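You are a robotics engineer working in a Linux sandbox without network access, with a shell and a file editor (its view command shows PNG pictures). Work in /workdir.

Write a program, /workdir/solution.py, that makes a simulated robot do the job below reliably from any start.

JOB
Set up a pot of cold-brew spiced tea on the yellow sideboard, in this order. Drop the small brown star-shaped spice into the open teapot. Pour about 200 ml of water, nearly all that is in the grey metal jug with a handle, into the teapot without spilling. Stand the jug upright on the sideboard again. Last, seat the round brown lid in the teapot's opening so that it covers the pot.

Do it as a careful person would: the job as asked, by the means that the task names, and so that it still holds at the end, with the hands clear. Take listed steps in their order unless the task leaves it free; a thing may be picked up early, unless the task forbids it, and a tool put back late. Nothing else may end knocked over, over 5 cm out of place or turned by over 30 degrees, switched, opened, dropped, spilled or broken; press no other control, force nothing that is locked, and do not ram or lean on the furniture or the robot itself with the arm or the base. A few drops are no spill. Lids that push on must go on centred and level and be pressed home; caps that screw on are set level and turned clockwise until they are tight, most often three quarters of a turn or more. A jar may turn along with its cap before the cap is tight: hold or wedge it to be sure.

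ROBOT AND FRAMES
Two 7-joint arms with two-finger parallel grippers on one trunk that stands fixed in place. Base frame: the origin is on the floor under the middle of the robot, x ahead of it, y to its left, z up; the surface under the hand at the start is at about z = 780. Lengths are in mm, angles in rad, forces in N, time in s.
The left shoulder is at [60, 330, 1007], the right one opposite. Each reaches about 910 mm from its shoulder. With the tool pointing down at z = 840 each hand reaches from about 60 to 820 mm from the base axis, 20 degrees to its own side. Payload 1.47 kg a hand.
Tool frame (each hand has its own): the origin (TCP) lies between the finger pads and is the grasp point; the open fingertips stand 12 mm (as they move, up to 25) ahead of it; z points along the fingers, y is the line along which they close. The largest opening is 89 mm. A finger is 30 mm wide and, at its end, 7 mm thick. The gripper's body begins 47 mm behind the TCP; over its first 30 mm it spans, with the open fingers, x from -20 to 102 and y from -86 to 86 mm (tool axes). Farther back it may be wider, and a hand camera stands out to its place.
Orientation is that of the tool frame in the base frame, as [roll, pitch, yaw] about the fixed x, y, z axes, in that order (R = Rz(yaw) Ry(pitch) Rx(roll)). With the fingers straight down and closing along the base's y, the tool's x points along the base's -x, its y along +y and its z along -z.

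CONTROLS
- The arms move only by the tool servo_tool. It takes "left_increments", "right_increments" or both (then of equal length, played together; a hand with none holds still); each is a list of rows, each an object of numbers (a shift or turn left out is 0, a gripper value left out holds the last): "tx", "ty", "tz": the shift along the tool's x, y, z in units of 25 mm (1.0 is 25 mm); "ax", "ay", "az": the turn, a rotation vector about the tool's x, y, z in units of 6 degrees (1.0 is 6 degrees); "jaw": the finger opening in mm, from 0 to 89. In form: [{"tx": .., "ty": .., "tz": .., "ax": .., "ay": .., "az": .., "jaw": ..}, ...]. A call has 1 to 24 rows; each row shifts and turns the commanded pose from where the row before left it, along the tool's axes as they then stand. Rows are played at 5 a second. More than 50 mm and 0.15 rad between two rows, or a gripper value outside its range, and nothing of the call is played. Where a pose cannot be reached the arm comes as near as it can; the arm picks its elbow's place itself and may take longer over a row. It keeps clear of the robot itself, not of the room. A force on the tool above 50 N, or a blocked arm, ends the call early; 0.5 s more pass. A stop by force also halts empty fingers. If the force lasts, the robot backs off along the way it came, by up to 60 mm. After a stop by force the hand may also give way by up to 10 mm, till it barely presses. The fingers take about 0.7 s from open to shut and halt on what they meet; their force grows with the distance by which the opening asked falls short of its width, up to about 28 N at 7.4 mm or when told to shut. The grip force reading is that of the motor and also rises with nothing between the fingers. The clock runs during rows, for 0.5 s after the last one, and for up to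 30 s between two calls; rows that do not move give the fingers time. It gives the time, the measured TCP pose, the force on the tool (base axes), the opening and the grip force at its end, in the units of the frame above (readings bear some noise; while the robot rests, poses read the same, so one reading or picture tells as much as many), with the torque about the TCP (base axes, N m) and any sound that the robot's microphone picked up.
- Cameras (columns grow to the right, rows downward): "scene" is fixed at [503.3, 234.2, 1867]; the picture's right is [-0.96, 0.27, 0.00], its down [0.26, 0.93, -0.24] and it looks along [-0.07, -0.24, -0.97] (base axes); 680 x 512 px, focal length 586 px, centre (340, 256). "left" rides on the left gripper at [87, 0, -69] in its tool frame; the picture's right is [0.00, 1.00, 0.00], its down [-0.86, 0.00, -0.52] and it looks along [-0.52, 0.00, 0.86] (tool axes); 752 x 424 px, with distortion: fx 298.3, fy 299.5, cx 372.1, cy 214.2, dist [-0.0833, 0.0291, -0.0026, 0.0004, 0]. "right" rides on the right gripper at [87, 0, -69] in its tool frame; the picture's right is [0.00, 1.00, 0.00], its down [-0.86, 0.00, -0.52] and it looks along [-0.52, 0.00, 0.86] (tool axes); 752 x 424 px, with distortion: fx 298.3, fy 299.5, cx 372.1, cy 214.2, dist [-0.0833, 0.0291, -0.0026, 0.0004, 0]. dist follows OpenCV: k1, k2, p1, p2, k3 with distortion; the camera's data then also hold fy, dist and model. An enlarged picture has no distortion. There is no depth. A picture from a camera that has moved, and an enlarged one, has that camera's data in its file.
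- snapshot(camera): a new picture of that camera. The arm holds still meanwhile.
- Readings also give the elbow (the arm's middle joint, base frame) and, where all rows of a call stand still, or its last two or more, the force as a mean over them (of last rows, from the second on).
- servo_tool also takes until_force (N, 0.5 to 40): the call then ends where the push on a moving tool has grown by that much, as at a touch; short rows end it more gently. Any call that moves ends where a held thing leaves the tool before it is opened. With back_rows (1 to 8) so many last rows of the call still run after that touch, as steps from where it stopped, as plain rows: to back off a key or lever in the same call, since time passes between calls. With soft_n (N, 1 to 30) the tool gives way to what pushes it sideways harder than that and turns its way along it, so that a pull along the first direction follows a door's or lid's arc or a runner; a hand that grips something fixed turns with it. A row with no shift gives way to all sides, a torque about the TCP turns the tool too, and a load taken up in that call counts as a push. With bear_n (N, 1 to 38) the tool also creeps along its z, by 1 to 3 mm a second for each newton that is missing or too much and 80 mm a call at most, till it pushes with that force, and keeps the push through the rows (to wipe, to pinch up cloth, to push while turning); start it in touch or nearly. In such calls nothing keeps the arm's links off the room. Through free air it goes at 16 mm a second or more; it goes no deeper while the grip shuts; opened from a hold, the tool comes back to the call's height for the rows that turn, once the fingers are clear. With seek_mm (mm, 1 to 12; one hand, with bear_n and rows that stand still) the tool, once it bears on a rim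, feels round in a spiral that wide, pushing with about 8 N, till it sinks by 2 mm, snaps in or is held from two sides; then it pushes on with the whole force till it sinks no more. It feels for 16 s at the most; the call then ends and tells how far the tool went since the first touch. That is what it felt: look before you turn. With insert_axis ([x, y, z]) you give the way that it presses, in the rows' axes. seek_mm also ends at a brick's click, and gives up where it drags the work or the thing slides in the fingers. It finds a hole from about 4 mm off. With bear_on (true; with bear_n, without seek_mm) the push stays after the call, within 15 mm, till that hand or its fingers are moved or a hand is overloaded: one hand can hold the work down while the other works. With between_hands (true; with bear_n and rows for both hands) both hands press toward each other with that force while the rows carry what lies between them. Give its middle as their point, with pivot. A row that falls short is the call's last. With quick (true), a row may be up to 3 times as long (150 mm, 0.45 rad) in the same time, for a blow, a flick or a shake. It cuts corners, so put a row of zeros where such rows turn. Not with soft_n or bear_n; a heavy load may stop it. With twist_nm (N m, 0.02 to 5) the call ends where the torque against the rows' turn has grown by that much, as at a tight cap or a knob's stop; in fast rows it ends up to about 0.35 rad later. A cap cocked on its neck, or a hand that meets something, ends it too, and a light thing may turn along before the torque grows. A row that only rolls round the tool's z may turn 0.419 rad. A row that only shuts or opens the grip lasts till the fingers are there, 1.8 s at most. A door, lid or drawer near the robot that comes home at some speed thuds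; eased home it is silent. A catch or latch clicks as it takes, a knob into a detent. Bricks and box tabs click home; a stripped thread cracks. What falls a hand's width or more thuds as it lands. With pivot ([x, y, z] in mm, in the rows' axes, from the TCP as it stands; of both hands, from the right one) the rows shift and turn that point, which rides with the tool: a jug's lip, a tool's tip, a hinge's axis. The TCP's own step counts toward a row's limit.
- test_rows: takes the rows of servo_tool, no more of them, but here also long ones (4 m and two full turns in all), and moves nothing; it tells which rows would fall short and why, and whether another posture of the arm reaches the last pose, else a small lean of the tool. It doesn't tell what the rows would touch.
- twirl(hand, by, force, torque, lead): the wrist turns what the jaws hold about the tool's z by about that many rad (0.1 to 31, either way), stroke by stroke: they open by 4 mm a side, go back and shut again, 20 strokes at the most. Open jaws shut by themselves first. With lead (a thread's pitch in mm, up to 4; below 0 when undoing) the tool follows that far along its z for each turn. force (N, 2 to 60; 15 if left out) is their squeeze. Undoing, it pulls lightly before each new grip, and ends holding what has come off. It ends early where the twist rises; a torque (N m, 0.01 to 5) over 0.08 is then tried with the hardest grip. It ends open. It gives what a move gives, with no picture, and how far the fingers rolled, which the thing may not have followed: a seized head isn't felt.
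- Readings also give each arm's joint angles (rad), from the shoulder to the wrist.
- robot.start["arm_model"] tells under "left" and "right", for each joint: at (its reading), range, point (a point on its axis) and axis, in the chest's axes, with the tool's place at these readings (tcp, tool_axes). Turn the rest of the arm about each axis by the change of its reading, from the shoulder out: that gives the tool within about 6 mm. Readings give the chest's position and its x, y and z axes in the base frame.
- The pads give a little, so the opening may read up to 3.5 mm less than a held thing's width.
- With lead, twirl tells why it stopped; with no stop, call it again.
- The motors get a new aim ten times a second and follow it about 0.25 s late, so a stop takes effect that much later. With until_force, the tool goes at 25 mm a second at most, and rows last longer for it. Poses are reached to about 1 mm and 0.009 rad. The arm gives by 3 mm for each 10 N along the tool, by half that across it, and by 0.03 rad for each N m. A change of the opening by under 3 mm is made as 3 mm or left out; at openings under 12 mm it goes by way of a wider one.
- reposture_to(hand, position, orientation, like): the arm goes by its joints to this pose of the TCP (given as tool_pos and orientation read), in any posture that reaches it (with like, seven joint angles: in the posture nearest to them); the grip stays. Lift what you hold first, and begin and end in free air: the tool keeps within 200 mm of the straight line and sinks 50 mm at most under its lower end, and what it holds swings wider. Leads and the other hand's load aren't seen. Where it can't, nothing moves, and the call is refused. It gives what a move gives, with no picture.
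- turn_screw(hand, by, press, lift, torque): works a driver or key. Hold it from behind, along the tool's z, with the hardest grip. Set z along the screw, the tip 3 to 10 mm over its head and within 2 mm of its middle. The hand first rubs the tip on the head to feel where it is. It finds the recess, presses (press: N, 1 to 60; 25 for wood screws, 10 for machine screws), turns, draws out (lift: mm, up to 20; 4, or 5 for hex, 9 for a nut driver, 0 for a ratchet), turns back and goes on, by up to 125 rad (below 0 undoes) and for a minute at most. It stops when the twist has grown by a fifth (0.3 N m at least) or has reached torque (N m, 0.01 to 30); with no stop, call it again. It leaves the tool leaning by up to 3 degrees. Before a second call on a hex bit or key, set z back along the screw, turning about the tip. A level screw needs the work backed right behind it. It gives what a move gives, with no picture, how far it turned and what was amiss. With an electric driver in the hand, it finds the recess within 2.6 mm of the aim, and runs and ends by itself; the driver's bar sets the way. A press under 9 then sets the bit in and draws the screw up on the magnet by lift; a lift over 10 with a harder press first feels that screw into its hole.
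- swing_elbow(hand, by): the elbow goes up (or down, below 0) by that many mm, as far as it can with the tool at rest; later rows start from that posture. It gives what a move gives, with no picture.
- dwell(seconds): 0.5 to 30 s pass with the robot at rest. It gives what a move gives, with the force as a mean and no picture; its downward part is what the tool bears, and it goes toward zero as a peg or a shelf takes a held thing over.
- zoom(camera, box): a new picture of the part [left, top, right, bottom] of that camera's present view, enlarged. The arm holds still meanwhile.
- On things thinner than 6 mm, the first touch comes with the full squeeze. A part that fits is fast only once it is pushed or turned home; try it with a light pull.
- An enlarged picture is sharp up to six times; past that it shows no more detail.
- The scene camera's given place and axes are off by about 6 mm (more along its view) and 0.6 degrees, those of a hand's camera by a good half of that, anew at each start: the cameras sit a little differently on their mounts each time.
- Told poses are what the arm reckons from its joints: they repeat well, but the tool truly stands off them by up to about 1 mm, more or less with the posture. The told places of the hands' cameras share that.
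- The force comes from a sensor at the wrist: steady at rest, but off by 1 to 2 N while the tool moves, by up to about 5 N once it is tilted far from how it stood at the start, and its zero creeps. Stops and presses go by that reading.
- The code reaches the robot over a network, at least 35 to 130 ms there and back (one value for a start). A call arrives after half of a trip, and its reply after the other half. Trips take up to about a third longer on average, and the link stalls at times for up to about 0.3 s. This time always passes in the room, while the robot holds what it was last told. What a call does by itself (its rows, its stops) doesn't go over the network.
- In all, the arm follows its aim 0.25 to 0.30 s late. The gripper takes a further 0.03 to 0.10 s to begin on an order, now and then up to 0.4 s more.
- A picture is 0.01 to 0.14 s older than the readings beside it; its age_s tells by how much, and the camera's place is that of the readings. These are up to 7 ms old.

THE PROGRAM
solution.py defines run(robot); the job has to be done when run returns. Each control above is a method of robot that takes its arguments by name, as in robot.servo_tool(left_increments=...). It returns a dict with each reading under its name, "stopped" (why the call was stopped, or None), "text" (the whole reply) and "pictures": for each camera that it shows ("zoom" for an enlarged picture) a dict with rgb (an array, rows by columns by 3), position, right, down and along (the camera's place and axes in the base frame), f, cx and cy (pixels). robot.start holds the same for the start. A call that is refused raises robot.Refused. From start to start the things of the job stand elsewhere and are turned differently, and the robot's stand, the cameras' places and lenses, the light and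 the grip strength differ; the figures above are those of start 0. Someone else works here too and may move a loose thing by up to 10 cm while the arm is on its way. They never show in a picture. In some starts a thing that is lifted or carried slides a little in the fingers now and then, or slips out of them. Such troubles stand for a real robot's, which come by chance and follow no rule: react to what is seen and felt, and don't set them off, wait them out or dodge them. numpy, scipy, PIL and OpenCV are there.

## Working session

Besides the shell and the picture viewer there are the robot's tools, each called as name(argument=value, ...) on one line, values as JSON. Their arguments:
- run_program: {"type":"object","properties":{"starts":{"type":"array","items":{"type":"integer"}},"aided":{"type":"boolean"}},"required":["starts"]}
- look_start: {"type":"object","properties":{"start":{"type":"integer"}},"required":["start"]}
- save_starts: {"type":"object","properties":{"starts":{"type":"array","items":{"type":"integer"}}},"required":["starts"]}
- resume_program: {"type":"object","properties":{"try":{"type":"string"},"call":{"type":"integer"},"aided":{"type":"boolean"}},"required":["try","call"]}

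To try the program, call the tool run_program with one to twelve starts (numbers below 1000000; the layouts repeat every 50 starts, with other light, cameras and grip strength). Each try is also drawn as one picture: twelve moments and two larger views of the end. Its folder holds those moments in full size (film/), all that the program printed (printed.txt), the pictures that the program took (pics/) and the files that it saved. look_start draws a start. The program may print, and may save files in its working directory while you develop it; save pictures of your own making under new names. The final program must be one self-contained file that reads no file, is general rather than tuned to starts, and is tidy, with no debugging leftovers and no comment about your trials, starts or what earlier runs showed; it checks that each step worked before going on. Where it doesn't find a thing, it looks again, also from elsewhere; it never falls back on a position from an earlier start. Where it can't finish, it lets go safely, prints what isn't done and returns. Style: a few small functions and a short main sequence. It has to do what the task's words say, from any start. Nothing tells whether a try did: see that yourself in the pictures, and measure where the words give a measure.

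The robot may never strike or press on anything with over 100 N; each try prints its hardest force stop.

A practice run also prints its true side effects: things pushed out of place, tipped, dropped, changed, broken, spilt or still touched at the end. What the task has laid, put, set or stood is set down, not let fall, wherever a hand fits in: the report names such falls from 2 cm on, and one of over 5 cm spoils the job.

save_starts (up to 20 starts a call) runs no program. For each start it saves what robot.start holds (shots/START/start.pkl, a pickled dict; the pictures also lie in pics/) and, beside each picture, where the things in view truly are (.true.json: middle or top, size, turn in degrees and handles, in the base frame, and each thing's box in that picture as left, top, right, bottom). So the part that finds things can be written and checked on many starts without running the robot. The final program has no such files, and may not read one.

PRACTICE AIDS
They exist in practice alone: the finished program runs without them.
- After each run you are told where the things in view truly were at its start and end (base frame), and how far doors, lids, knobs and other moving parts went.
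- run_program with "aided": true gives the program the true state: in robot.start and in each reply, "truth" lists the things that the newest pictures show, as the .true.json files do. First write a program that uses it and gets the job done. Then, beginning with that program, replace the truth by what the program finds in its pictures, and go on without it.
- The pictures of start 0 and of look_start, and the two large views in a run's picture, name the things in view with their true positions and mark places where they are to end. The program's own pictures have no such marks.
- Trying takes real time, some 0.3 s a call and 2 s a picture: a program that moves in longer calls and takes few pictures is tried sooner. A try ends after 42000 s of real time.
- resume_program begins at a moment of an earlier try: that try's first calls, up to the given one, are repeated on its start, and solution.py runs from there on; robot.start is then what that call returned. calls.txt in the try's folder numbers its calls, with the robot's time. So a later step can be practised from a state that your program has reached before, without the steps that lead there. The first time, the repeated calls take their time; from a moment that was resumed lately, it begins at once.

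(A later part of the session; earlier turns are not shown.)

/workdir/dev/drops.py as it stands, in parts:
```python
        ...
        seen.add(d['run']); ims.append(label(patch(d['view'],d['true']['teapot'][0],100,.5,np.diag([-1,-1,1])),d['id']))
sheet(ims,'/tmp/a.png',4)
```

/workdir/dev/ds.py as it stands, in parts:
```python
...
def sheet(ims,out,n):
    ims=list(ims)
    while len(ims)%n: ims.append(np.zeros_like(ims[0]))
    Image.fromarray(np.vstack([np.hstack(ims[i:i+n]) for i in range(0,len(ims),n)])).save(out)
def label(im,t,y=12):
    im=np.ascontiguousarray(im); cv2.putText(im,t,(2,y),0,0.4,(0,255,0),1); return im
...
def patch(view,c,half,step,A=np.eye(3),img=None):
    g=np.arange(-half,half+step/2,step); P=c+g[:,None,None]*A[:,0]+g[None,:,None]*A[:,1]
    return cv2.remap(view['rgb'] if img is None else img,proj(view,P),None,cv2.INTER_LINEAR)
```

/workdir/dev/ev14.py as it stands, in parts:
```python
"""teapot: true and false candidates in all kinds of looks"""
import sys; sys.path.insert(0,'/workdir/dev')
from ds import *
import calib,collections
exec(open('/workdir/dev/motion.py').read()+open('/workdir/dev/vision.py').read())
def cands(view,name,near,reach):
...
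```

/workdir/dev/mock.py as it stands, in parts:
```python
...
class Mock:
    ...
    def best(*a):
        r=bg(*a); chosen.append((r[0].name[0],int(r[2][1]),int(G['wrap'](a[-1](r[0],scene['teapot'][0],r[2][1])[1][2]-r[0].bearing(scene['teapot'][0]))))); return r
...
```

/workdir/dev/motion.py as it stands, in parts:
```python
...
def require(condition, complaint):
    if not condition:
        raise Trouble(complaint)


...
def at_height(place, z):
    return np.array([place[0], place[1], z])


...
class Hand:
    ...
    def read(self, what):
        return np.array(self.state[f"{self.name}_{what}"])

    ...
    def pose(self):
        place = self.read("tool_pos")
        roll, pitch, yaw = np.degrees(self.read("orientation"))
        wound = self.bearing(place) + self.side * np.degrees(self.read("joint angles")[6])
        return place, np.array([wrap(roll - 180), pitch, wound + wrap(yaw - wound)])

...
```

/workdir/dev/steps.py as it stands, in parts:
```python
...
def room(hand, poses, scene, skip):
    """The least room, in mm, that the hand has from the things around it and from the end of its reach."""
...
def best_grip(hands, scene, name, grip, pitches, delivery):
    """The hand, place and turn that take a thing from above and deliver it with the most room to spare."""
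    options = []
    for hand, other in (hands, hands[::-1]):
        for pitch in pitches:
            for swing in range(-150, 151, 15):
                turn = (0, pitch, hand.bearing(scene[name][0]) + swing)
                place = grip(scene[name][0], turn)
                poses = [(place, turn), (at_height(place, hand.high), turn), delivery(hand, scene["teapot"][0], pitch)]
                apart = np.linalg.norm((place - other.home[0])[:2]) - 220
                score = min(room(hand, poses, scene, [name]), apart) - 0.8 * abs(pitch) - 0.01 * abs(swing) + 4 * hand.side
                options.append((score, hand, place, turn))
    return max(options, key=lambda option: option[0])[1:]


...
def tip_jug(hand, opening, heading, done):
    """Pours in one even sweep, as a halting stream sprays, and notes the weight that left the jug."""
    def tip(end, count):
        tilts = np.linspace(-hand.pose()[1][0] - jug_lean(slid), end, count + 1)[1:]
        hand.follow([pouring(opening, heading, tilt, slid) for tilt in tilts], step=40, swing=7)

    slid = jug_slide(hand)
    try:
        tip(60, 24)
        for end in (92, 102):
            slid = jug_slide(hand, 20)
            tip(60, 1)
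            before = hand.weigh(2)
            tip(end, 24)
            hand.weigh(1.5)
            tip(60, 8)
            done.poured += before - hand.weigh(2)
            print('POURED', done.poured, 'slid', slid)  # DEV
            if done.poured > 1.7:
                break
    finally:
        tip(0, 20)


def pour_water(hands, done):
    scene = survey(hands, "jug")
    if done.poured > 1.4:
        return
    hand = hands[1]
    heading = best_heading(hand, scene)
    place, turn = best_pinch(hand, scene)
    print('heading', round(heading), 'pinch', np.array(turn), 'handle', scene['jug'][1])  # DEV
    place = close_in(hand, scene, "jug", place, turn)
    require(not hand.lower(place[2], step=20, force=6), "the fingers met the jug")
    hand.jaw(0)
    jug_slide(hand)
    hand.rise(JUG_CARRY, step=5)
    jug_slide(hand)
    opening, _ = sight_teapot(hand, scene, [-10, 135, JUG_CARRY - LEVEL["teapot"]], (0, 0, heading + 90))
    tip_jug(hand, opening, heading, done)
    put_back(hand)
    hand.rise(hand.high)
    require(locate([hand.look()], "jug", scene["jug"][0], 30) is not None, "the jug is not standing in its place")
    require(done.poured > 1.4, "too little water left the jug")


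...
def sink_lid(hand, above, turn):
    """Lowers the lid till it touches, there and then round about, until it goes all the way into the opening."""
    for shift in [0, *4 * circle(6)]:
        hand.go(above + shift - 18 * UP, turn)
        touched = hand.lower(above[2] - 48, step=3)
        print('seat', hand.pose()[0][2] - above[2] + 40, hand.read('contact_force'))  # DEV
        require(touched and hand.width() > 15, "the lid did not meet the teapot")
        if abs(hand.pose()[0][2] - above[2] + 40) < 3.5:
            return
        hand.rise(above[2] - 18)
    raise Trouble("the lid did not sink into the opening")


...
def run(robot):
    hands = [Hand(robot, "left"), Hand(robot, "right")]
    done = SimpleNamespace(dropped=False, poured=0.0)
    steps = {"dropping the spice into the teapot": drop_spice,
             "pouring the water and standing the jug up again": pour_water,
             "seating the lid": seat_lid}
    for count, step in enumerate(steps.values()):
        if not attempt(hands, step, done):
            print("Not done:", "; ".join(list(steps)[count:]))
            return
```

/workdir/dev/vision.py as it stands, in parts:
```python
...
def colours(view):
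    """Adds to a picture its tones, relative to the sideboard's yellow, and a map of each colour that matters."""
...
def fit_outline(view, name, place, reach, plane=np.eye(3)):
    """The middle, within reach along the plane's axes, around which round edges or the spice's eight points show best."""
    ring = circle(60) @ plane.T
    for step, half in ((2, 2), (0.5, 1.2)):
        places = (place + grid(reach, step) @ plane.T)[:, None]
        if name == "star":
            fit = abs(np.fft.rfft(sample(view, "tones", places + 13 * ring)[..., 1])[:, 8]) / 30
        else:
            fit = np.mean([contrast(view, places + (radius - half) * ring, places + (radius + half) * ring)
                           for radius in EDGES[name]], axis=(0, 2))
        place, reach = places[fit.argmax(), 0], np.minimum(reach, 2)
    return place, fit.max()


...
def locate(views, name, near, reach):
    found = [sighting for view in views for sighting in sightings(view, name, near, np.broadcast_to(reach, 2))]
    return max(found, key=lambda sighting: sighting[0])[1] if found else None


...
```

```bash
cd /workdir && grep -H "stop\]" runs/0*/printed.txt | cut -c1-190 | head -50; grep -H "^Trouble" runs/0[345]*/printed.txt | cut -c1-150 | awk '!s[$0]++' | head -60
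```

```text
runs/018_start12/printed.txt:   [stop] 248.8 stopped in row 6 (right hand): the force on the tool passed its limit at 50 N (the readings are from after the stop); the commanded pose is now t
runs/027_start70/printed.txt:   [stop] 47.2 stopped in row 11 (right hand): the held thing left the tool; the commanded pose is now the measured one
runs/031_start77/printed.txt:   [stop] 89.6 stopped in row 6 (right hand): the held thing left the tool; the commanded pose is now the measured one
runs/031_start78/printed.txt:   [stop] 69.4 stopped in row 1 (right hand): the held thing left the tool; the commanded pose is now the measured one
runs/031_start78/printed.txt:   [stop] 71.5 stopped in row 3 (right hand): the held thing left the tool; the commanded pose is now the measured one
runs/031_start78/printed.txt:   [stop] 104.9 stopped in row 3 (right hand): the held thing left the tool; the commanded pose is now the measured one
runs/034_start100/printed.txt:   [stop] 51.8 stopped in row 1 (right hand): the held thing left the tool; the commanded pose is now the measured one
runs/034_start102/printed.txt:   [stop] 48.4 stopped in row 2 (left hand): the held thing left the tool; the commanded pose is now the measured one
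runs/034_start103/printed.txt:   [stop] 58.2 stopped in row 2 (right hand): the held thing left the tool; the commanded pose is now the measured one
runs/037_start102/printed.txt:   [stop] 216.0 stopped in row 5 (left hand): the held thing left the tool; the commanded pose is now the measured one
runs/037_start104/printed.txt:   [stop] 111.1 stopped in row 16 (right hand): the held thing left the tool; the commanded pose is now the measured one
runs/037_start105/printed.txt:   [stop] 41.0 stopped in row 1 (right hand): the held thing left the tool; the commanded pose is now the measured one
runs/044_start104/printed.txt:   [stop] 192.9 stopped in row 4 (left hand): the held thing left the tool; the commanded pose is now the measured one
runs/045_start117/printed.txt:   [stop] 135.7 stopped in row 1 (left hand): the held thing left the tool; the commanded pose is now the measured one
runs/045_start117/printed.txt:   [stop] 210.4 stopped in row 3 (left hand): the force on the tool passed its limit at 50 N (the readings are from after the stop); the commanded pose is now t
runs/051_start118/printed.txt:   [stop] 52.3 stopped in row 11 (left hand): the held thing left the tool; the commanded pose is now the measured one
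runs/051_start127/printed.txt:   [stop] 52.8 stopped in row 1 (left hand): the held thing left the tool; the commanded pose is now the measured one
runs/031_start50/printed.txt:Trouble: the lid is not in the fingers
runs/031_start62/printed.txt:Trouble: the jug is not firmly in the fingers
runs/031_start62/printed.txt:Trouble: the lid is not in the fingers
runs/031_start67/printed.txt:Trouble: stopped (left hand): the held thing left the tool; the commanded pose is now the measured one
runs/031_start72/printed.txt:Trouble: the jug is not firmly in the fingers
runs/031_start75/printed.txt:Trouble: the lid is not in the fingers
runs/031_start77/printed.txt:Trouble: stopped in row 6 (right hand): the held thing left the tool; the commanded pose is now the measured one
runs/031_start77/printed.txt:Trouble: not found: jug
runs/031_start78/printed.txt:Trouble: the spice slipped out
runs/031_start78/printed.txt:Trouble: stopped in row 3 (right hand): the held thing left the tool; the commanded pose is now the measured one
runs/031_start78/printed.txt:Trouble: the lid is not in the fingers
runs/034_start102/printed.txt:Trouble: stopped in row 2 (left hand): the held thing left the tool; the commanded pose is now the measured one
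runs/034_start102/printed.txt:Trouble: stopped (left hand): the held thing left the tool; the commanded pose is now the measured one
runs/034_start102/printed.txt:Trouble: the star was not found
runs/034_start103/printed.txt:Trouble: the fingers met the teapot
runs/037_start102/printed.txt:Trouble: stopped in row 5 (left hand): the held thing left the tool; the commanded pose is now the measured one
runs/037_start104/printed.txt:Trouble: stopped in row 16 (right hand): the held thing left the tool; the commanded pose is now the measured one
runs/037_start104/printed.txt:Trouble: the jug was not found
runs/037_start105/printed.txt:Trouble: the lid did not sink into the opening
runs/037_start105/printed.txt:Trouble: the lid is not square in the fingers
runs/037_start108/printed.txt:Trouble: the jug is not square in the fingers
runs/044_start104/printed.txt:Trouble: stopped in row 4 (left hand): the held thing left the tool; the commanded pose is now the measured one
runs/045_start110/printed.txt:Trouble: the jug is no longer where it was
runs/045_start110/printed.txt:Trouble: the jug is not square in the fingers
runs/045_start110/printed.txt:Trouble: the jug slid in the fingers
runs/045_start113/printed.txt:Trouble: the jug is no longer where it was
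runs/045_start116/printed.txt:Trouble: the left hand fell short
runs/045_start116/printed.txt:Trouble: the lid was not found
runs/045_start117/printed.txt:Trouble: the fingers missed the spice
runs/045_start117/printed.txt:Trouble: stopped in row 3 (left hand): the force on the tool passed its limit at 50 N (the readings are from after the s
runs/045_start117/printed.txt:Trouble: stopped (left hand): the held thing left the tool; the commanded pose is now the measured one
runs/048_start116/printed.txt:Trouble: the lid is not square in the fingers
runs/048_start117/printed.txt:Trouble: the jug slid in the fingers
runs/051_start118/printed.txt:Trouble: stopped in row 11 (left hand): the held thing left the tool; the commanded pose is now the measured one
runs/051_start122/printed.txt:Trouble: the lid is not square in the fingers
runs/051_start125/printed.txt:Trouble: the lid is not square in the fingers
runs/051_start128/printed.txt:Trouble: the jug slid in the fingers
```

View /workdir/runs/051_start118/film.png

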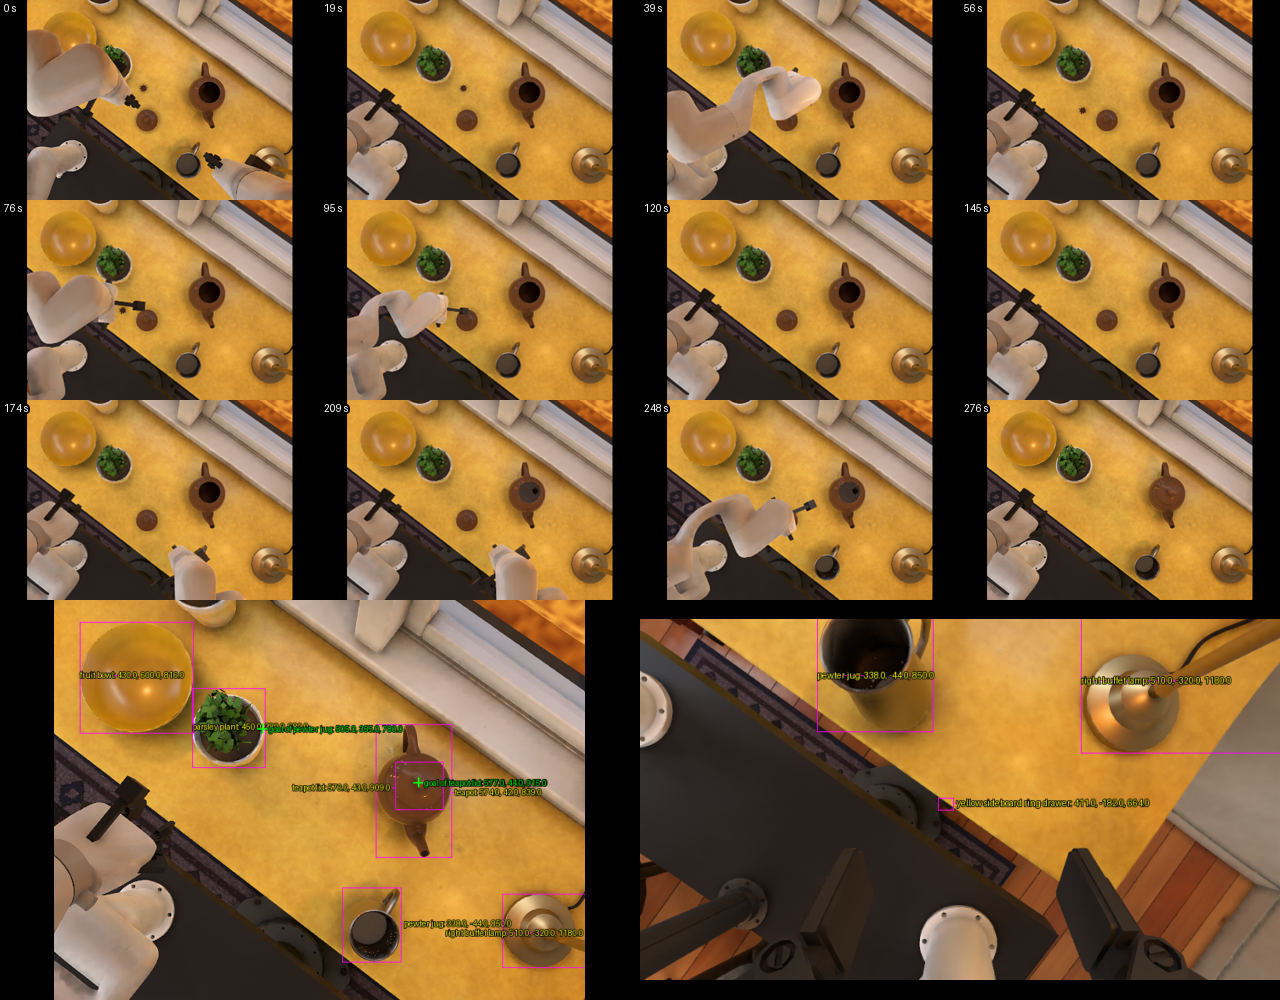

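```bash
cd /workdir && cp dev/steps.py dev/steps_v3.py && python3 - <<'E'
s=open('dev/steps.py').read()
def rep(a,b):
    global s
    assert s.count(a)==1,a
    s=s.replace(a,b)
rep("for end in (92, 102):","for end, enough in ((92, 1.7), (102, 1.1)):")
rep("""            if done.poured > 1.7:
                break
""","""            done.emptied = done.poured > enough
            if done.emptied:
                break
""")
rep("    if done.poured > 1.4:\n","    if done.emptied:\n")
rep("require(done.poured > 1.4,","require(done.emptied,")
rep("dropped=False, poured=0.0","dropped=False, poured=0.0, emptied=False")
rep("if abs(hand.pose()[0][2] - above[2] + 40) < 3.5:","if 36.5 < above[2] - hand.pose()[0][2] < 45:")
open('dev/steps.py','w').write(s)
E
cat > dev/build.sh <<'E'
cd /workdir && cat dev/motion.py dev/vision.py dev/steps.py | grep -v "# DEV" > solution.py
E
sh dev/build.sh; wc solution.py; grep -n "print" solution.py; awk 'length>120{print FILENAME": "FNR": "length}' solution.py; python3 -m pyflakes solution.py 2>&1 | head; grep -n -i "truth\|open(\|pickle\|start " solution.py
```

```text
  620  3554 27741 solution.py
607:            print(f"Trouble: {trouble}")
619:            print("Not done:", "; ".join(list(steps)[count:]))
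solution.py: 247: 122
solution.py: 365: 123
python3.13: No module named pyflakes
```

```bash
cd /workdir && python3 - <<'E'
def rep(f,a,b):
    s=open(f).read(); assert s.count(a)==1,a; open(f,'w').write(s.replace(a,b))
rep('dev/vision.py','around which round edges or the spice\'s eight points show best.','around which round edges or the star\'s points show best.')
rep('dev/steps.py',"""                score = min(room(hand, poses, scene, [name]), apart) - 0.8 * abs(pitch) - 0.01 * abs(swing) + 4 * hand.side
                options.append((score, hand, place, turn))
""","""                ease = 4 * hand.side - 0.8 * abs(pitch) - 0.01 * abs(swing)
                options.append((min(room(hand, poses, scene, [name]), apart) + ease, hand, place, turn))
""")
E
sh dev/build.sh; python3 -c "import ast;ast.parse(open('/workdir/solution.py').read())"; cp solution.py dev/final_v1.py
```

```text
(no output)
```

run_program(starts=[150,151,152,153,154,155,156,157,158,159,160,161])

```text
start 150: the program ran to its end; ended at 264 s after 159 calls; force stops 0; side effects: none; picture: runs/052_start150/film.png
truly, at the start (base frame, mm): star anise middle [292.0, -200.0, 784.0], turned 127.0 degrees; teapot middle [615.0, 21.0, 839.0], turned -36.0 degrees; pewter jug middle [346.0, -83.0, 850.0], turned -85.0 degrees; yellow sideboard top top [505.0, 305.0, 780.0], turned -90.0 degrees; teapot lid middle [385.0, 136.0, 800.0], turned -70.0 degrees; right buffet lamp middle [510.0, -370.0, 1180.0], turned -180.0 degrees; parsley plant middle [450.0, 330.0, 889.0], turned -90.0 degrees
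truly, at the end (base frame, mm): teapot middle [615.0, 21.0, 839.0], turned -36.0 degrees; pewter jug middle [344.0, -81.0, 850.0], turned -86.0 degrees; yellow sideboard top top [505.0, 305.0, 780.0], turned -90.0 degrees; teapot lid middle [619.0, 20.0, 909.0], turned -57.0 degrees; parsley plant middle [450.0, 330.0, 889.0], turned -90.0 degrees; right buffet lamp middle [510.0, -370.0, 1180.0], turned -180.0 degrees; right buffet lamp pull chain middle [466.0, -370.0, 1247.0], slid to -0.0 (shut 0.0, open 18.0); fruit bowl middle [430.0, 550.0, 816.0], turned -90.0 degrees; yellow sideboard ring drawer middle [411.0, -232.0, 664.0], slid to 0.0 (shut 0.0, open 323.0)
truly, parts that move: yellow sideboard ring drawer slides from 0 (shut) to 323 (open) mm: 0 at the start, 0 to 0 on the way, 0 at the end; yellow sideboard linen drawer slides from 0 (shut) to 323 (open) mm: 0 at the start, 0 to 0 on the way, 0 at the end; right buffet lamp pull chain slides from 0 (shut) to 18 (open) mm: -0 at the start, -0 to -0 on the way, -0 at the end
Trouble: the lid is not square in the fingers

start 151: the program ran to its end; ended at 227 s after 130 calls; force stops 0; side effects: none; picture: runs/052_start151/film.png
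truly, at the start (base frame, mm): star anise middle [373.0, 99.0, 784.0], turned -48.0 degrees; teapot middle [664.0, 71.0, 839.0], turned -48.0 degrees; pewter jug middle [396.0, -115.0, 850.0], turned 174.0 degrees; yellow sideboard top top [555.0, 355.0, 780.0], turned -90.0 degrees; teapot lid middle [336.0, 225.0, 800.0], turned -151.0 degrees; parsley plant middle [500.0, 380.0, 889.0], turned -90.0 degrees; right buffet lamp middle [560.0, -320.0, 1180.0], turned 180.0 degrees
truly, at the end (base frame, mm): teapot middle [664.0, 71.0, 839.0], turned -48.0 degrees; pewter jug middle [398.0, -110.0, 850.0], turned 170.0 degrees; yellow sideboard top top [555.0, 355.0, 780.0], turned -90.0 degrees; teapot lid middle [667.0, 68.0, 909.0], turned -153.0 degrees; parsley plant middle [500.0, 380.0, 889.0], turned -90.0 degrees; right buffet lamp middle [560.0, -320.0, 1180.0], turned 180.0 degrees; yellow sideboard ring drawer middle [461.0, -182.0, 664.0], slid to 0.0 (shut 0.0, open 323.0)
truly, parts that move: yellow sideboard ring drawer slides from 0 (shut) to 323 (open) mm: 0 at the start, 0 to 0 on the way, 0 at the end

start 152: the program ran to its end; ended at 224 s after 130 calls; force stops 0; side effects: none; picture: runs/052_start152/film.png
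truly, at the start (base frame, mm): star anise middle [517.0, -95.0, 784.0], turned -179.0 degrees; teapot middle [593.0, 95.0, 839.0], turned -153.0 degrees; pewter jug middle [356.0, -159.0, 850.0], turned 177.0 degrees; yellow sideboard top top [505.0, 305.0, 780.0], turned -90.0 degrees; teapot lid middle [289.0, 238.0, 800.0], turned 153.0 degrees; parsley plant middle [450.0, 330.0, 889.0], turned -90.0 degrees; right buffet lamp middle [510.0, -370.0, 1180.0], turned 180.0 degrees
truly, at the end (base frame, mm): teapot middle [594.0, 94.0, 839.0], turned -153.0 degrees; pewter jug middle [363.0, -158.0, 850.0], turned -179.0 degrees; yellow sideboard top top [505.0, 305.0, 780.0], turned -90.0 degrees; teapot lid middle [590.0, 91.0, 909.0], turned 142.0 degrees; parsley plant middle [450.0, 330.0, 889.0], turned -90.0 degrees; right buffet lamp middle [510.0, -370.0, 1180.0], turned 180.0 degrees; fruit bowl middle [430.0, 550.0, 816.0], turned -90.0 degrees; yellow sideboard ring drawer middle [411.0, -232.0, 664.0], slid to 0.0 (shut 0.0, open 323.0)
truly, parts that move: yellow sideboard ring drawer slides from 0 (shut) to 323 (open) mm: 0 at the start, 0 to 0 on the way, 0 at the end

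start 153: the program ran to its end; ended at 230 s after 131 calls; force stops 0; side effects: none; picture: runs/052_start153/film.png
truly, at the start (base frame, mm): star anise middle [355.0, -88.0, 784.0], turned 170.0 degrees; teapot middle [506.0, 70.0, 839.0], turned 0.0 degrees; pewter jug middle [495.0, -74.0, 850.0], turned 7.0 degrees; yellow sideboard top top [505.0, 355.0, 780.0], turned -90.0 degrees; teapot lid middle [425.0, 242.0, 800.0], turned 7.0 degrees; parsley plant middle [450.0, 380.0, 889.0], turned -90.0 degrees; right buffet lamp middle [510.0, -320.0, 1180.0], turned 180.0 degrees
truly, at the end (base frame, mm): teapot middle [506.0, 70.0, 839.0], turned 0.0 degrees; pewter jug middle [487.0, -71.0, 850.0], turned 9.0 degrees; yellow sideboard top top [505.0, 355.0, 780.0], turned -90.0 degrees; teapot lid middle [511.0, 70.0, 909.0], turned 107.0 degrees; parsley plant middle [450.0, 380.0, 889.0], turned -90.0 degrees; right buffet lamp middle [510.0, -320.0, 1180.0], turned 180.0 degrees; yellow sideboard ring drawer middle [411.0, -182.0, 664.0], slid to 0.0 (shut 0.0, open 323.0); fruit bowl middle [430.0, 600.0, 816.0], turned -90.0 degrees
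truly, parts that move: yellow sideboard ring drawer slides from 0 (shut) to 323 (open) mm: 0 at the start, 0 to 0 on the way, 0 at the end

start 154: the program ran to its end; ended at 230 s after 131 calls; force stops 0; side effects: none; picture: runs/052_start154/film.png
truly, at the start (base frame, mm): star anise middle [312.0, 20.0, 784.0], turned -61.0 degrees; teapot middle [506.0, -30.0, 839.0], turned 0.0 degrees; pewter jug middle [433.0, -176.0, 850.0], turned 12.0 degrees; yellow sideboard top top [505.0, 255.0, 780.0], turned -90.0 degrees; teapot lid middle [538.0, 103.0, 800.0], turned 79.0 degrees; parsley plant middle [450.0, 280.0, 889.0], turned -90.0 degrees; right buffet lamp middle [510.0, -420.0, 1180.0], turned 180.0 degrees
truly, at the end (base frame, mm): teapot middle [506.0, -30.0, 839.0], turned 0.0 degrees; pewter jug middle [422.0, -178.0, 850.0], turned 21.0 degrees; yellow sideboard top top [505.0, 255.0, 780.0], turned -90.0 degrees; teapot lid middle [509.0, -28.0, 909.0], turned -9.0 degrees; parsley plant middle [450.0, 280.0, 889.0], turned -90.0 degrees; right buffet lamp middle [510.0, -420.0, 1180.0], turned 180.0 degrees; fruit bowl middle [430.0, 500.0, 816.0], turned -90.0 degrees; yellow sideboard ring drawer middle [411.0, -282.0, 664.0], slid to 0.0 (shut 0.0, open 323.0)
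truly, parts that move: yellow sideboard ring drawer slides from 0 (shut) to 323 (open) mm: 0 at the start, 0 to 0 on the way, 0 at the end; yellow sideboard linen drawer slides from 0 (shut) to 323 (open) mm: 0 at the start, 0 to 0 on the way, 0 at the end

start 155: the program ran to its end; ended at 217 s after 131 calls; force stops 0; side effects: none; picture: runs/052_start155/film.png
truly, at the start (base frame, mm): star anise middle [439.0, -138.0, 784.0], turned 23.0 degrees; teapot middle [423.0, 33.0, 839.0], turned 179.0 degrees; pewter jug middle [316.0, -121.0, 850.0], turned -173.0 degrees; yellow sideboard top top [505.0, 305.0, 780.0], turned -90.0 degrees; teapot lid middle [318.0, 301.0, 800.0], turned 85.0 degrees; parsley plant middle [450.0, 330.0, 889.0], turned -90.0 degrees; right buffet lamp middle [510.0, -370.0, 1180.0], turned 180.0 degrees
truly, at the end (base frame, mm): teapot middle [423.0, 33.0, 839.0], turned 179.0 degrees; pewter jug middle [318.0, -115.0, 850.0], turned -177.0 degrees; yellow sideboard top top [505.0, 305.0, 780.0], turned -90.0 degrees; teapot lid middle [419.0, 32.0, 909.0], turned 173.0 degrees; parsley plant middle [450.0, 330.0, 889.0], turned -90.0 degrees; right buffet lamp middle [510.0, -370.0, 1180.0], turned 180.0 degrees; fruit bowl middle [430.0, 550.0, 816.0], turned -90.0 degrees; yellow sideboard ring drawer middle [411.0, -232.0, 664.0], slid to 0.0 (shut 0.0, open 323.0)
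truly, parts that move: yellow sideboard ring drawer slides from 0 (shut) to 323 (open) mm: 0 at the start, 0 to 0 on the way, 0 at the end; yellow sideboard linen drawer slides from 0 (shut) to 323 (open) mm: 0 at the start, 0 to 0 on the way, 0 at the end

start 156: the program ran to its end; ended at 271 s after 158 calls; force stops 0; side effects: none; picture: runs/052_start156/film.png
truly, at the start (base frame, mm): star anise middle [510.0, 22.0, 784.0], turned 17.0 degrees; teapot middle [597.0, -139.0, 839.0], turned 169.0 degrees; pewter jug middle [355.0, -178.0, 850.0], turned -2.0 degrees; yellow sideboard top top [505.0, 255.0, 780.0], turned -90.0 degrees; teapot lid middle [372.0, 140.0, 800.0], turned -164.0 degrees; parsley plant middle [450.0, 280.0, 889.0], turned -90.0 degrees; right buffet lamp middle [510.0, -420.0, 1180.0], turned 180.0 degrees
truly, at the end (base frame, mm): teapot middle [597.0, -139.0, 839.0], turned 169.0 degrees; pewter jug middle [351.0, -174.0, 850.0], turned 0.0 degrees; yellow sideboard top top [505.0, 255.0, 780.0], turned -90.0 degrees; teapot lid middle [593.0, -139.0, 909.0], turned 115.0 degrees; parsley plant middle [450.0, 280.0, 889.0], turned -90.0 degrees; right buffet lamp middle [510.0, -420.0, 1180.0], turned 180.0 degrees; fruit bowl middle [430.0, 500.0, 816.0], turned -90.0 degrees; yellow sideboard ring drawer middle [411.0, -282.0, 664.0], slid to 0.0 (shut 0.0, open 323.0)
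truly, parts that move: yellow sideboard ring drawer slides from 0 (shut) to 323 (open) mm: 0 at the start, 0 to 0 on the way, 0 at the end
Trouble: the lid is not square in the fingers

start 157: the program ran to its end; ended at 220 s after 130 calls; force stops 0; side effects: none; picture: runs/052_start157/film.png
truly, at the start (base frame, mm): star anise middle [306.0, -23.0, 784.0], turned 43.0 degrees; teapot middle [575.0, 36.0, 839.0], turned 11.0 degrees; pewter jug middle [400.0, -181.0, 850.0], turned -90.0 degrees; yellow sideboard top top [505.0, 355.0, 780.0], turned -90.0 degrees; teapot lid middle [413.0, 220.0, 800.0], turned 100.0 degrees; parsley plant middle [450.0, 380.0, 889.0], turned -90.0 degrees; right buffet lamp middle [510.0, -320.0, 1180.0], turned 180.0 degrees
truly, at the end (base frame, mm): teapot middle [575.0, 36.0, 839.0], turned 11.0 degrees; pewter jug middle [393.0, -178.0, 850.0], turned -93.0 degrees; yellow sideboard top top [505.0, 355.0, 780.0], turned -90.0 degrees; teapot lid middle [582.0, 36.0, 909.0], turned 88.0 degrees; parsley plant middle [450.0, 380.0, 889.0], turned -90.0 degrees; right buffet lamp middle [510.0, -320.0, 1180.0], turned 180.0 degrees; yellow sideboard ring drawer middle [411.0, -182.0, 664.0], slid to 0.0 (shut 0.0, open 323.0); fruit bowl middle [430.0, 600.0, 816.0], turned -90.0 degrees
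truly, parts that move: yellow sideboard ring drawer slides from 0 (shut) to 323 (open) mm: 0 at the start, 0 to 0 on the way, 0 at the end

start 158: the program ran to its end; ended at 230 s after 131 calls; force stops 0; side effects: none; picture: runs/052_start158/film.png
truly, at the start (base frame, mm): star anise middle [493.0, -118.0, 784.0], turned -81.0 degrees; teapot middle [598.0, 101.0, 839.0], turned -15.0 degrees; pewter jug middle [292.0, -255.0, 850.0], turned 80.0 degrees; yellow sideboard top top [505.0, 305.0, 780.0], turned -90.0 degrees; teapot lid middle [389.0, -33.0, 800.0], turned -113.0 degrees; parsley plant middle [450.0, 330.0, 889.0], turned -90.0 degrees; right buffet lamp middle [510.0, -370.0, 1180.0], turned 180.0 degrees
truly, at the end (base frame, mm): teapot middle [598.0, 101.0, 839.0], turned -15.0 degrees; pewter jug middle [287.0, -257.0, 850.0], turned 82.0 degrees; yellow sideboard top top [505.0, 305.0, 780.0], turned -90.0 degrees; teapot lid middle [602.0, 99.0, 909.0], turned -21.0 degrees; parsley plant middle [450.0, 330.0, 889.0], turned -90.0 degrees; right buffet lamp middle [510.0, -370.0, 1180.0], turned 180.0 degrees; fruit bowl middle [430.0, 550.0, 816.0], turned -90.0 degrees; yellow sideboard ring drawer middle [411.0, -232.0, 664.0], slid to 0.0 (shut 0.0, open 323.0)
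truly, parts that move: yellow sideboard ring drawer slides from 0 (shut) to 323 (open) mm: 0 at the start, 0 to 0 on the way, 0 at the end

start 159: the program ran to its end; ended at 219 s after 131 calls; force stops 0; side effects: none; picture: runs/052_start159/film.png
truly, at the start (base frame, mm): star anise middle [363.0, -162.0, 784.0], turned -158.0 degrees; teapot middle [563.0, 48.0, 839.0], turned -68.0 degrees; pewter jug middle [450.0, -181.0, 850.0], turned -90.0 degrees; yellow sideboard top top [555.0, 355.0, 780.0], turned -90.0 degrees; teapot lid middle [352.0, 106.0, 800.0], turned 57.0 degrees; right buffet lamp middle [560.0, -320.0, 1180.0], turned 180.0 degrees; parsley plant middle [500.0, 380.0, 889.0], turned -90.0 degrees
truly, at the end (base frame, mm): teapot middle [563.0, 48.0, 839.0], turned -68.0 degrees; pewter jug middle [444.0, -178.0, 850.0], turned -94.0 degrees; yellow sideboard top top [555.0, 355.0, 780.0], turned -90.0 degrees; teapot lid middle [566.0, 44.0, 909.0], turned 68.0 degrees; parsley plant middle [500.0, 380.0, 889.0], turned -90.0 degrees; right buffet lamp middle [560.0, -320.0, 1180.0], turned 180.0 degrees; yellow sideboard ring drawer middle [461.0, -182.0, 664.0], slid to 0.0 (shut 0.0, open 323.0)
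truly, parts that move: yellow sideboard ring drawer slides from 0 (shut) to 323 (open) mm: 0 at the start, 0 to 0 on the way, 0 at the end

start 160: the program ran to its end; ended at 225 s after 130 calls; force stops 0; side effects: none; picture: runs/052_start160/film.png
truly, at the start (base frame, mm): star anise middle [255.0, 126.0, 784.0], turned 25.0 degrees; teapot middle [569.0, -84.0, 839.0], turned 58.0 degrees; pewter jug middle [237.0, -285.0, 850.0], turned -84.0 degrees; yellow sideboard top top [455.0, 255.0, 780.0], turned -90.0 degrees; teapot lid middle [374.0, 142.0, 800.0], turned -8.0 degrees; parsley plant middle [400.0, 280.0, 889.0], turned -90.0 degrees; right buffet lamp middle [460.0, -420.0, 1180.0], turned 180.0 degrees; fruit bowl middle [380.0, 500.0, 816.0], turned -90.0 degrees
truly, at the end (base frame, mm): teapot middle [569.0, -84.0, 839.0], turned 58.0 degrees; pewter jug middle [231.0, -277.0, 850.0], turned -87.0 degrees; yellow sideboard top top [455.0, 255.0, 780.0], turned -90.0 degrees; teapot lid middle [570.0, -82.0, 909.0], turned -76.0 degrees; parsley plant middle [400.0, 280.0, 889.0], turned -90.0 degrees; right buffet lamp middle [460.0, -420.0, 1180.0], turned 180.0 degrees; fruit bowl middle [380.0, 500.0, 816.0], turned -90.0 degrees
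truly, parts that move: yellow sideboard linen drawer slides from 0 (shut) to 323 (open) mm: 0 at the start, 0 to 0 on the way, 0 at the end

start 161: the program ran to its end; ended at 226 s after 131 calls; force stops 0; side effects: none; picture: runs/052_start161/film.png
truly, at the start (base frame, mm): star anise middle [326.0, -30.0, 784.0], turned -143.0 degrees; teapot middle [500.0, 73.0, 839.0], turned -90.0 degrees; pewter jug middle [400.0, -231.0, 850.0], turned -90.0 degrees; yellow sideboard top top [505.0, 305.0, 780.0], turned -90.0 degrees; teapot lid middle [293.0, 102.0, 800.0], turned 82.0 degrees; parsley plant middle [450.0, 330.0, 889.0], turned -90.0 degrees; right buffet lamp middle [510.0, -370.0, 1180.0], turned 180.0 degrees
truly, at the end (base frame, mm): teapot middle [500.0, 73.0, 839.0], turned -90.0 degrees; pewter jug middle [392.0, -227.0, 850.0], turned -93.0 degrees; yellow sideboard top top [505.0, 305.0, 780.0], turned -90.0 degrees; teapot lid middle [500.0, 72.0, 909.0], turned 96.0 degrees; parsley plant middle [450.0, 330.0, 889.0], turned -90.0 degrees; right buffet lamp middle [510.0, -370.0, 1180.0], turned 180.0 degrees; fruit bowl middle [430.0, 550.0, 816.0], turned -90.0 degrees; yellow sideboard ring drawer middle [411.0, -232.0, 664.0], slid to 0.0 (shut 0.0, open 323.0)
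truly, parts that move: yellow sideboard ring drawer slides from 0 (shut) to 323 (open) mm: 0 at the start, 0 to 0 on the way, 0 at the end
```

```bash
cd /workdir && ls runs/052_start151/pics | tr '\n' ' '; cat runs/052_start151/pics/$(ls runs/052_start151/pics | grep json | tail -1); grep -n "snapshot\|dwell" runs/052_start151/calls.txt | cut -c1-140; cat runs/052_start150/printed.txt
```

```text
000_left.json 000_left.png 000_right.json 000_right.png 000_scene.json 000_scene.png 006_left.json 006_left.png 011_right.json 011_right.png 016_right.json 016_right.png 022_left.json 022_left.png 026_left.json 026_left.png 040_left.json 040_left.png 044_left.json 044_left.png 051_left.json 051_left.png 056_right.json 056_right.png 061_right.json 061_right.png 066_left.json 066_left.png 071_right.json 071_right.png 076_right.json 076_right.png 082_right.json 082_right.png 085_right.json 085_right.png 090_right.json 090_right.png 094_right.json 094_right.png 097_right.json 097_right.png 098_right.json 098_right.png 100_right.json 100_right.png 117_right.json 117_right.png 121_left.json 121_left.png 126_right.json 126_right.png 131_right.json 131_right.png 136_left.json 136_left.png 140_left.json 140_left.png 145_left.json 145_left.png 148_left.json 148_left.png 156_left.json 156_left.png {"position": [651.3, 75.8, 1131.4], "right": [-0.3982, -0.9173, -0.0024], "down": [-0.9002, 0.3903, 0.1929], "along": [-0.1761, 0.0789, -0.9812], "f": 298.3, "cx": 372.1, "cy": 214.2, "fy": 299.5, "dist": [-0.0833, 0.0291, -0.0026, 0.0004, 0], "model": "radial", "age_s": 0.049}5:5 11.0 s snapshot
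9:9 16.5 s snapshot
13:13 22.6 s snapshot
18:18 32.6 s snapshot
21:21 37.4 s snapshot
32:32 53.8 s snapshot
35:35 59.0 s snapshot
41:41 68.3 s snapshot
45:45 74.7 s snapshot
49:49 81.0 s snapshot
53:53 85.6 s snapshot
57:57 91.2 s snapshot
61:61 97.4 s snapshot
66:66 103.6 s snapshot
69:69 106.9 s snapshot
73:73 112.7 s snapshot
76:76 120.8 s snapshot
78:78 126.5 s snapshot
79:79 126.7 s snapshot
81:81 132.3 s snapshot
83:83 135.9 s dwell
85:85 143.6 s dwell
87:87 148.4 s dwell
94:94 167.3 s snapshot
98:98 173.0 s snapshot
102:102 179.3 s snapshot
106:106 185.7 s snapshot
111:111 195.4 s snapshot
114:114 200.2 s snapshot
118:118 206.1 s snapshot
121:121 213.0 s snapshot
128:128 223.8 s snapshot
Trouble: the lid is not square in the fingers
```

```bash
cd /workdir && cat > dev/check.py <<'E'
"""per try: spice in the fingers inside the pot, pot before the lid, jug after pouring, lid on"""
import sys,json; sys.path.insert(0,'/workdir/dev')
from ds import *
exec(open('/workdir/dev/motion.py').read()+open('/workdir/dev/vision.py').read())
def load(f):
    v={k:(np.array(x) if isinstance(x,list) else x) for k,x in json.load(open(f)).items()}; v['rgb']=np.array(Image.open(f[:-4]+'png').convert('RGB')); v['file']=f; return v
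def bright(im): return (255*(im/255.)**0.6).astype(np.uint8)
ims=[]
for p in sys.argv[1].split():
  for r in sorted(glob.glob('/workdir/'+p)):
    V=[load(f) for f in sorted(glob.glob(r+'/pics/*.json')) if '000_' not in f and 'true' not in f]
    last=V[-1]; A=np.array([last['right'],last['down'],last['along']]).T@np.array([[0,1,0],[-.857,0,-.515],[-.515,0,.857]])
    pot=last['position']+A@(np.array([20,0,160])-[87,0,-69])
    inpot=[v for v in V if np.linalg.norm(v['position']-pot)<140 and v['position'][2]<1012]
    jugv=[v for v in V if 'right' in v['file'] and abs(v['position'][2]-1134.6)<6 and v['along'][2]<-.97 and np.linalg.norm((v['position']-pot)[:2])>80]
    jv=jugv[-1]; rim=locate([colours(jv)],'jug',jv['position'],70)
    D=np.diag([-1,-1,1]); n=r.split('start')[1]
    row=[cv2.resize(inpot[-1]['rgb'][40:400,196:556],(201,201),interpolation=cv2.INTER_AREA) if inpot else np.zeros((201,201,3),np.uint8),
         patch(V[-2],pot,70,.7,D),patch(jv,rim if rim is not None else at_height(jv['position'],921),50,.5,D),patch(last,pot,70,.7,D)]
    ims+=[label(bright(im),n) for im in row]
sheet(ims,'/tmp/a.png',8)
E
python3 dev/check.py 'runs/052_*'
```

```text
(no output)
```

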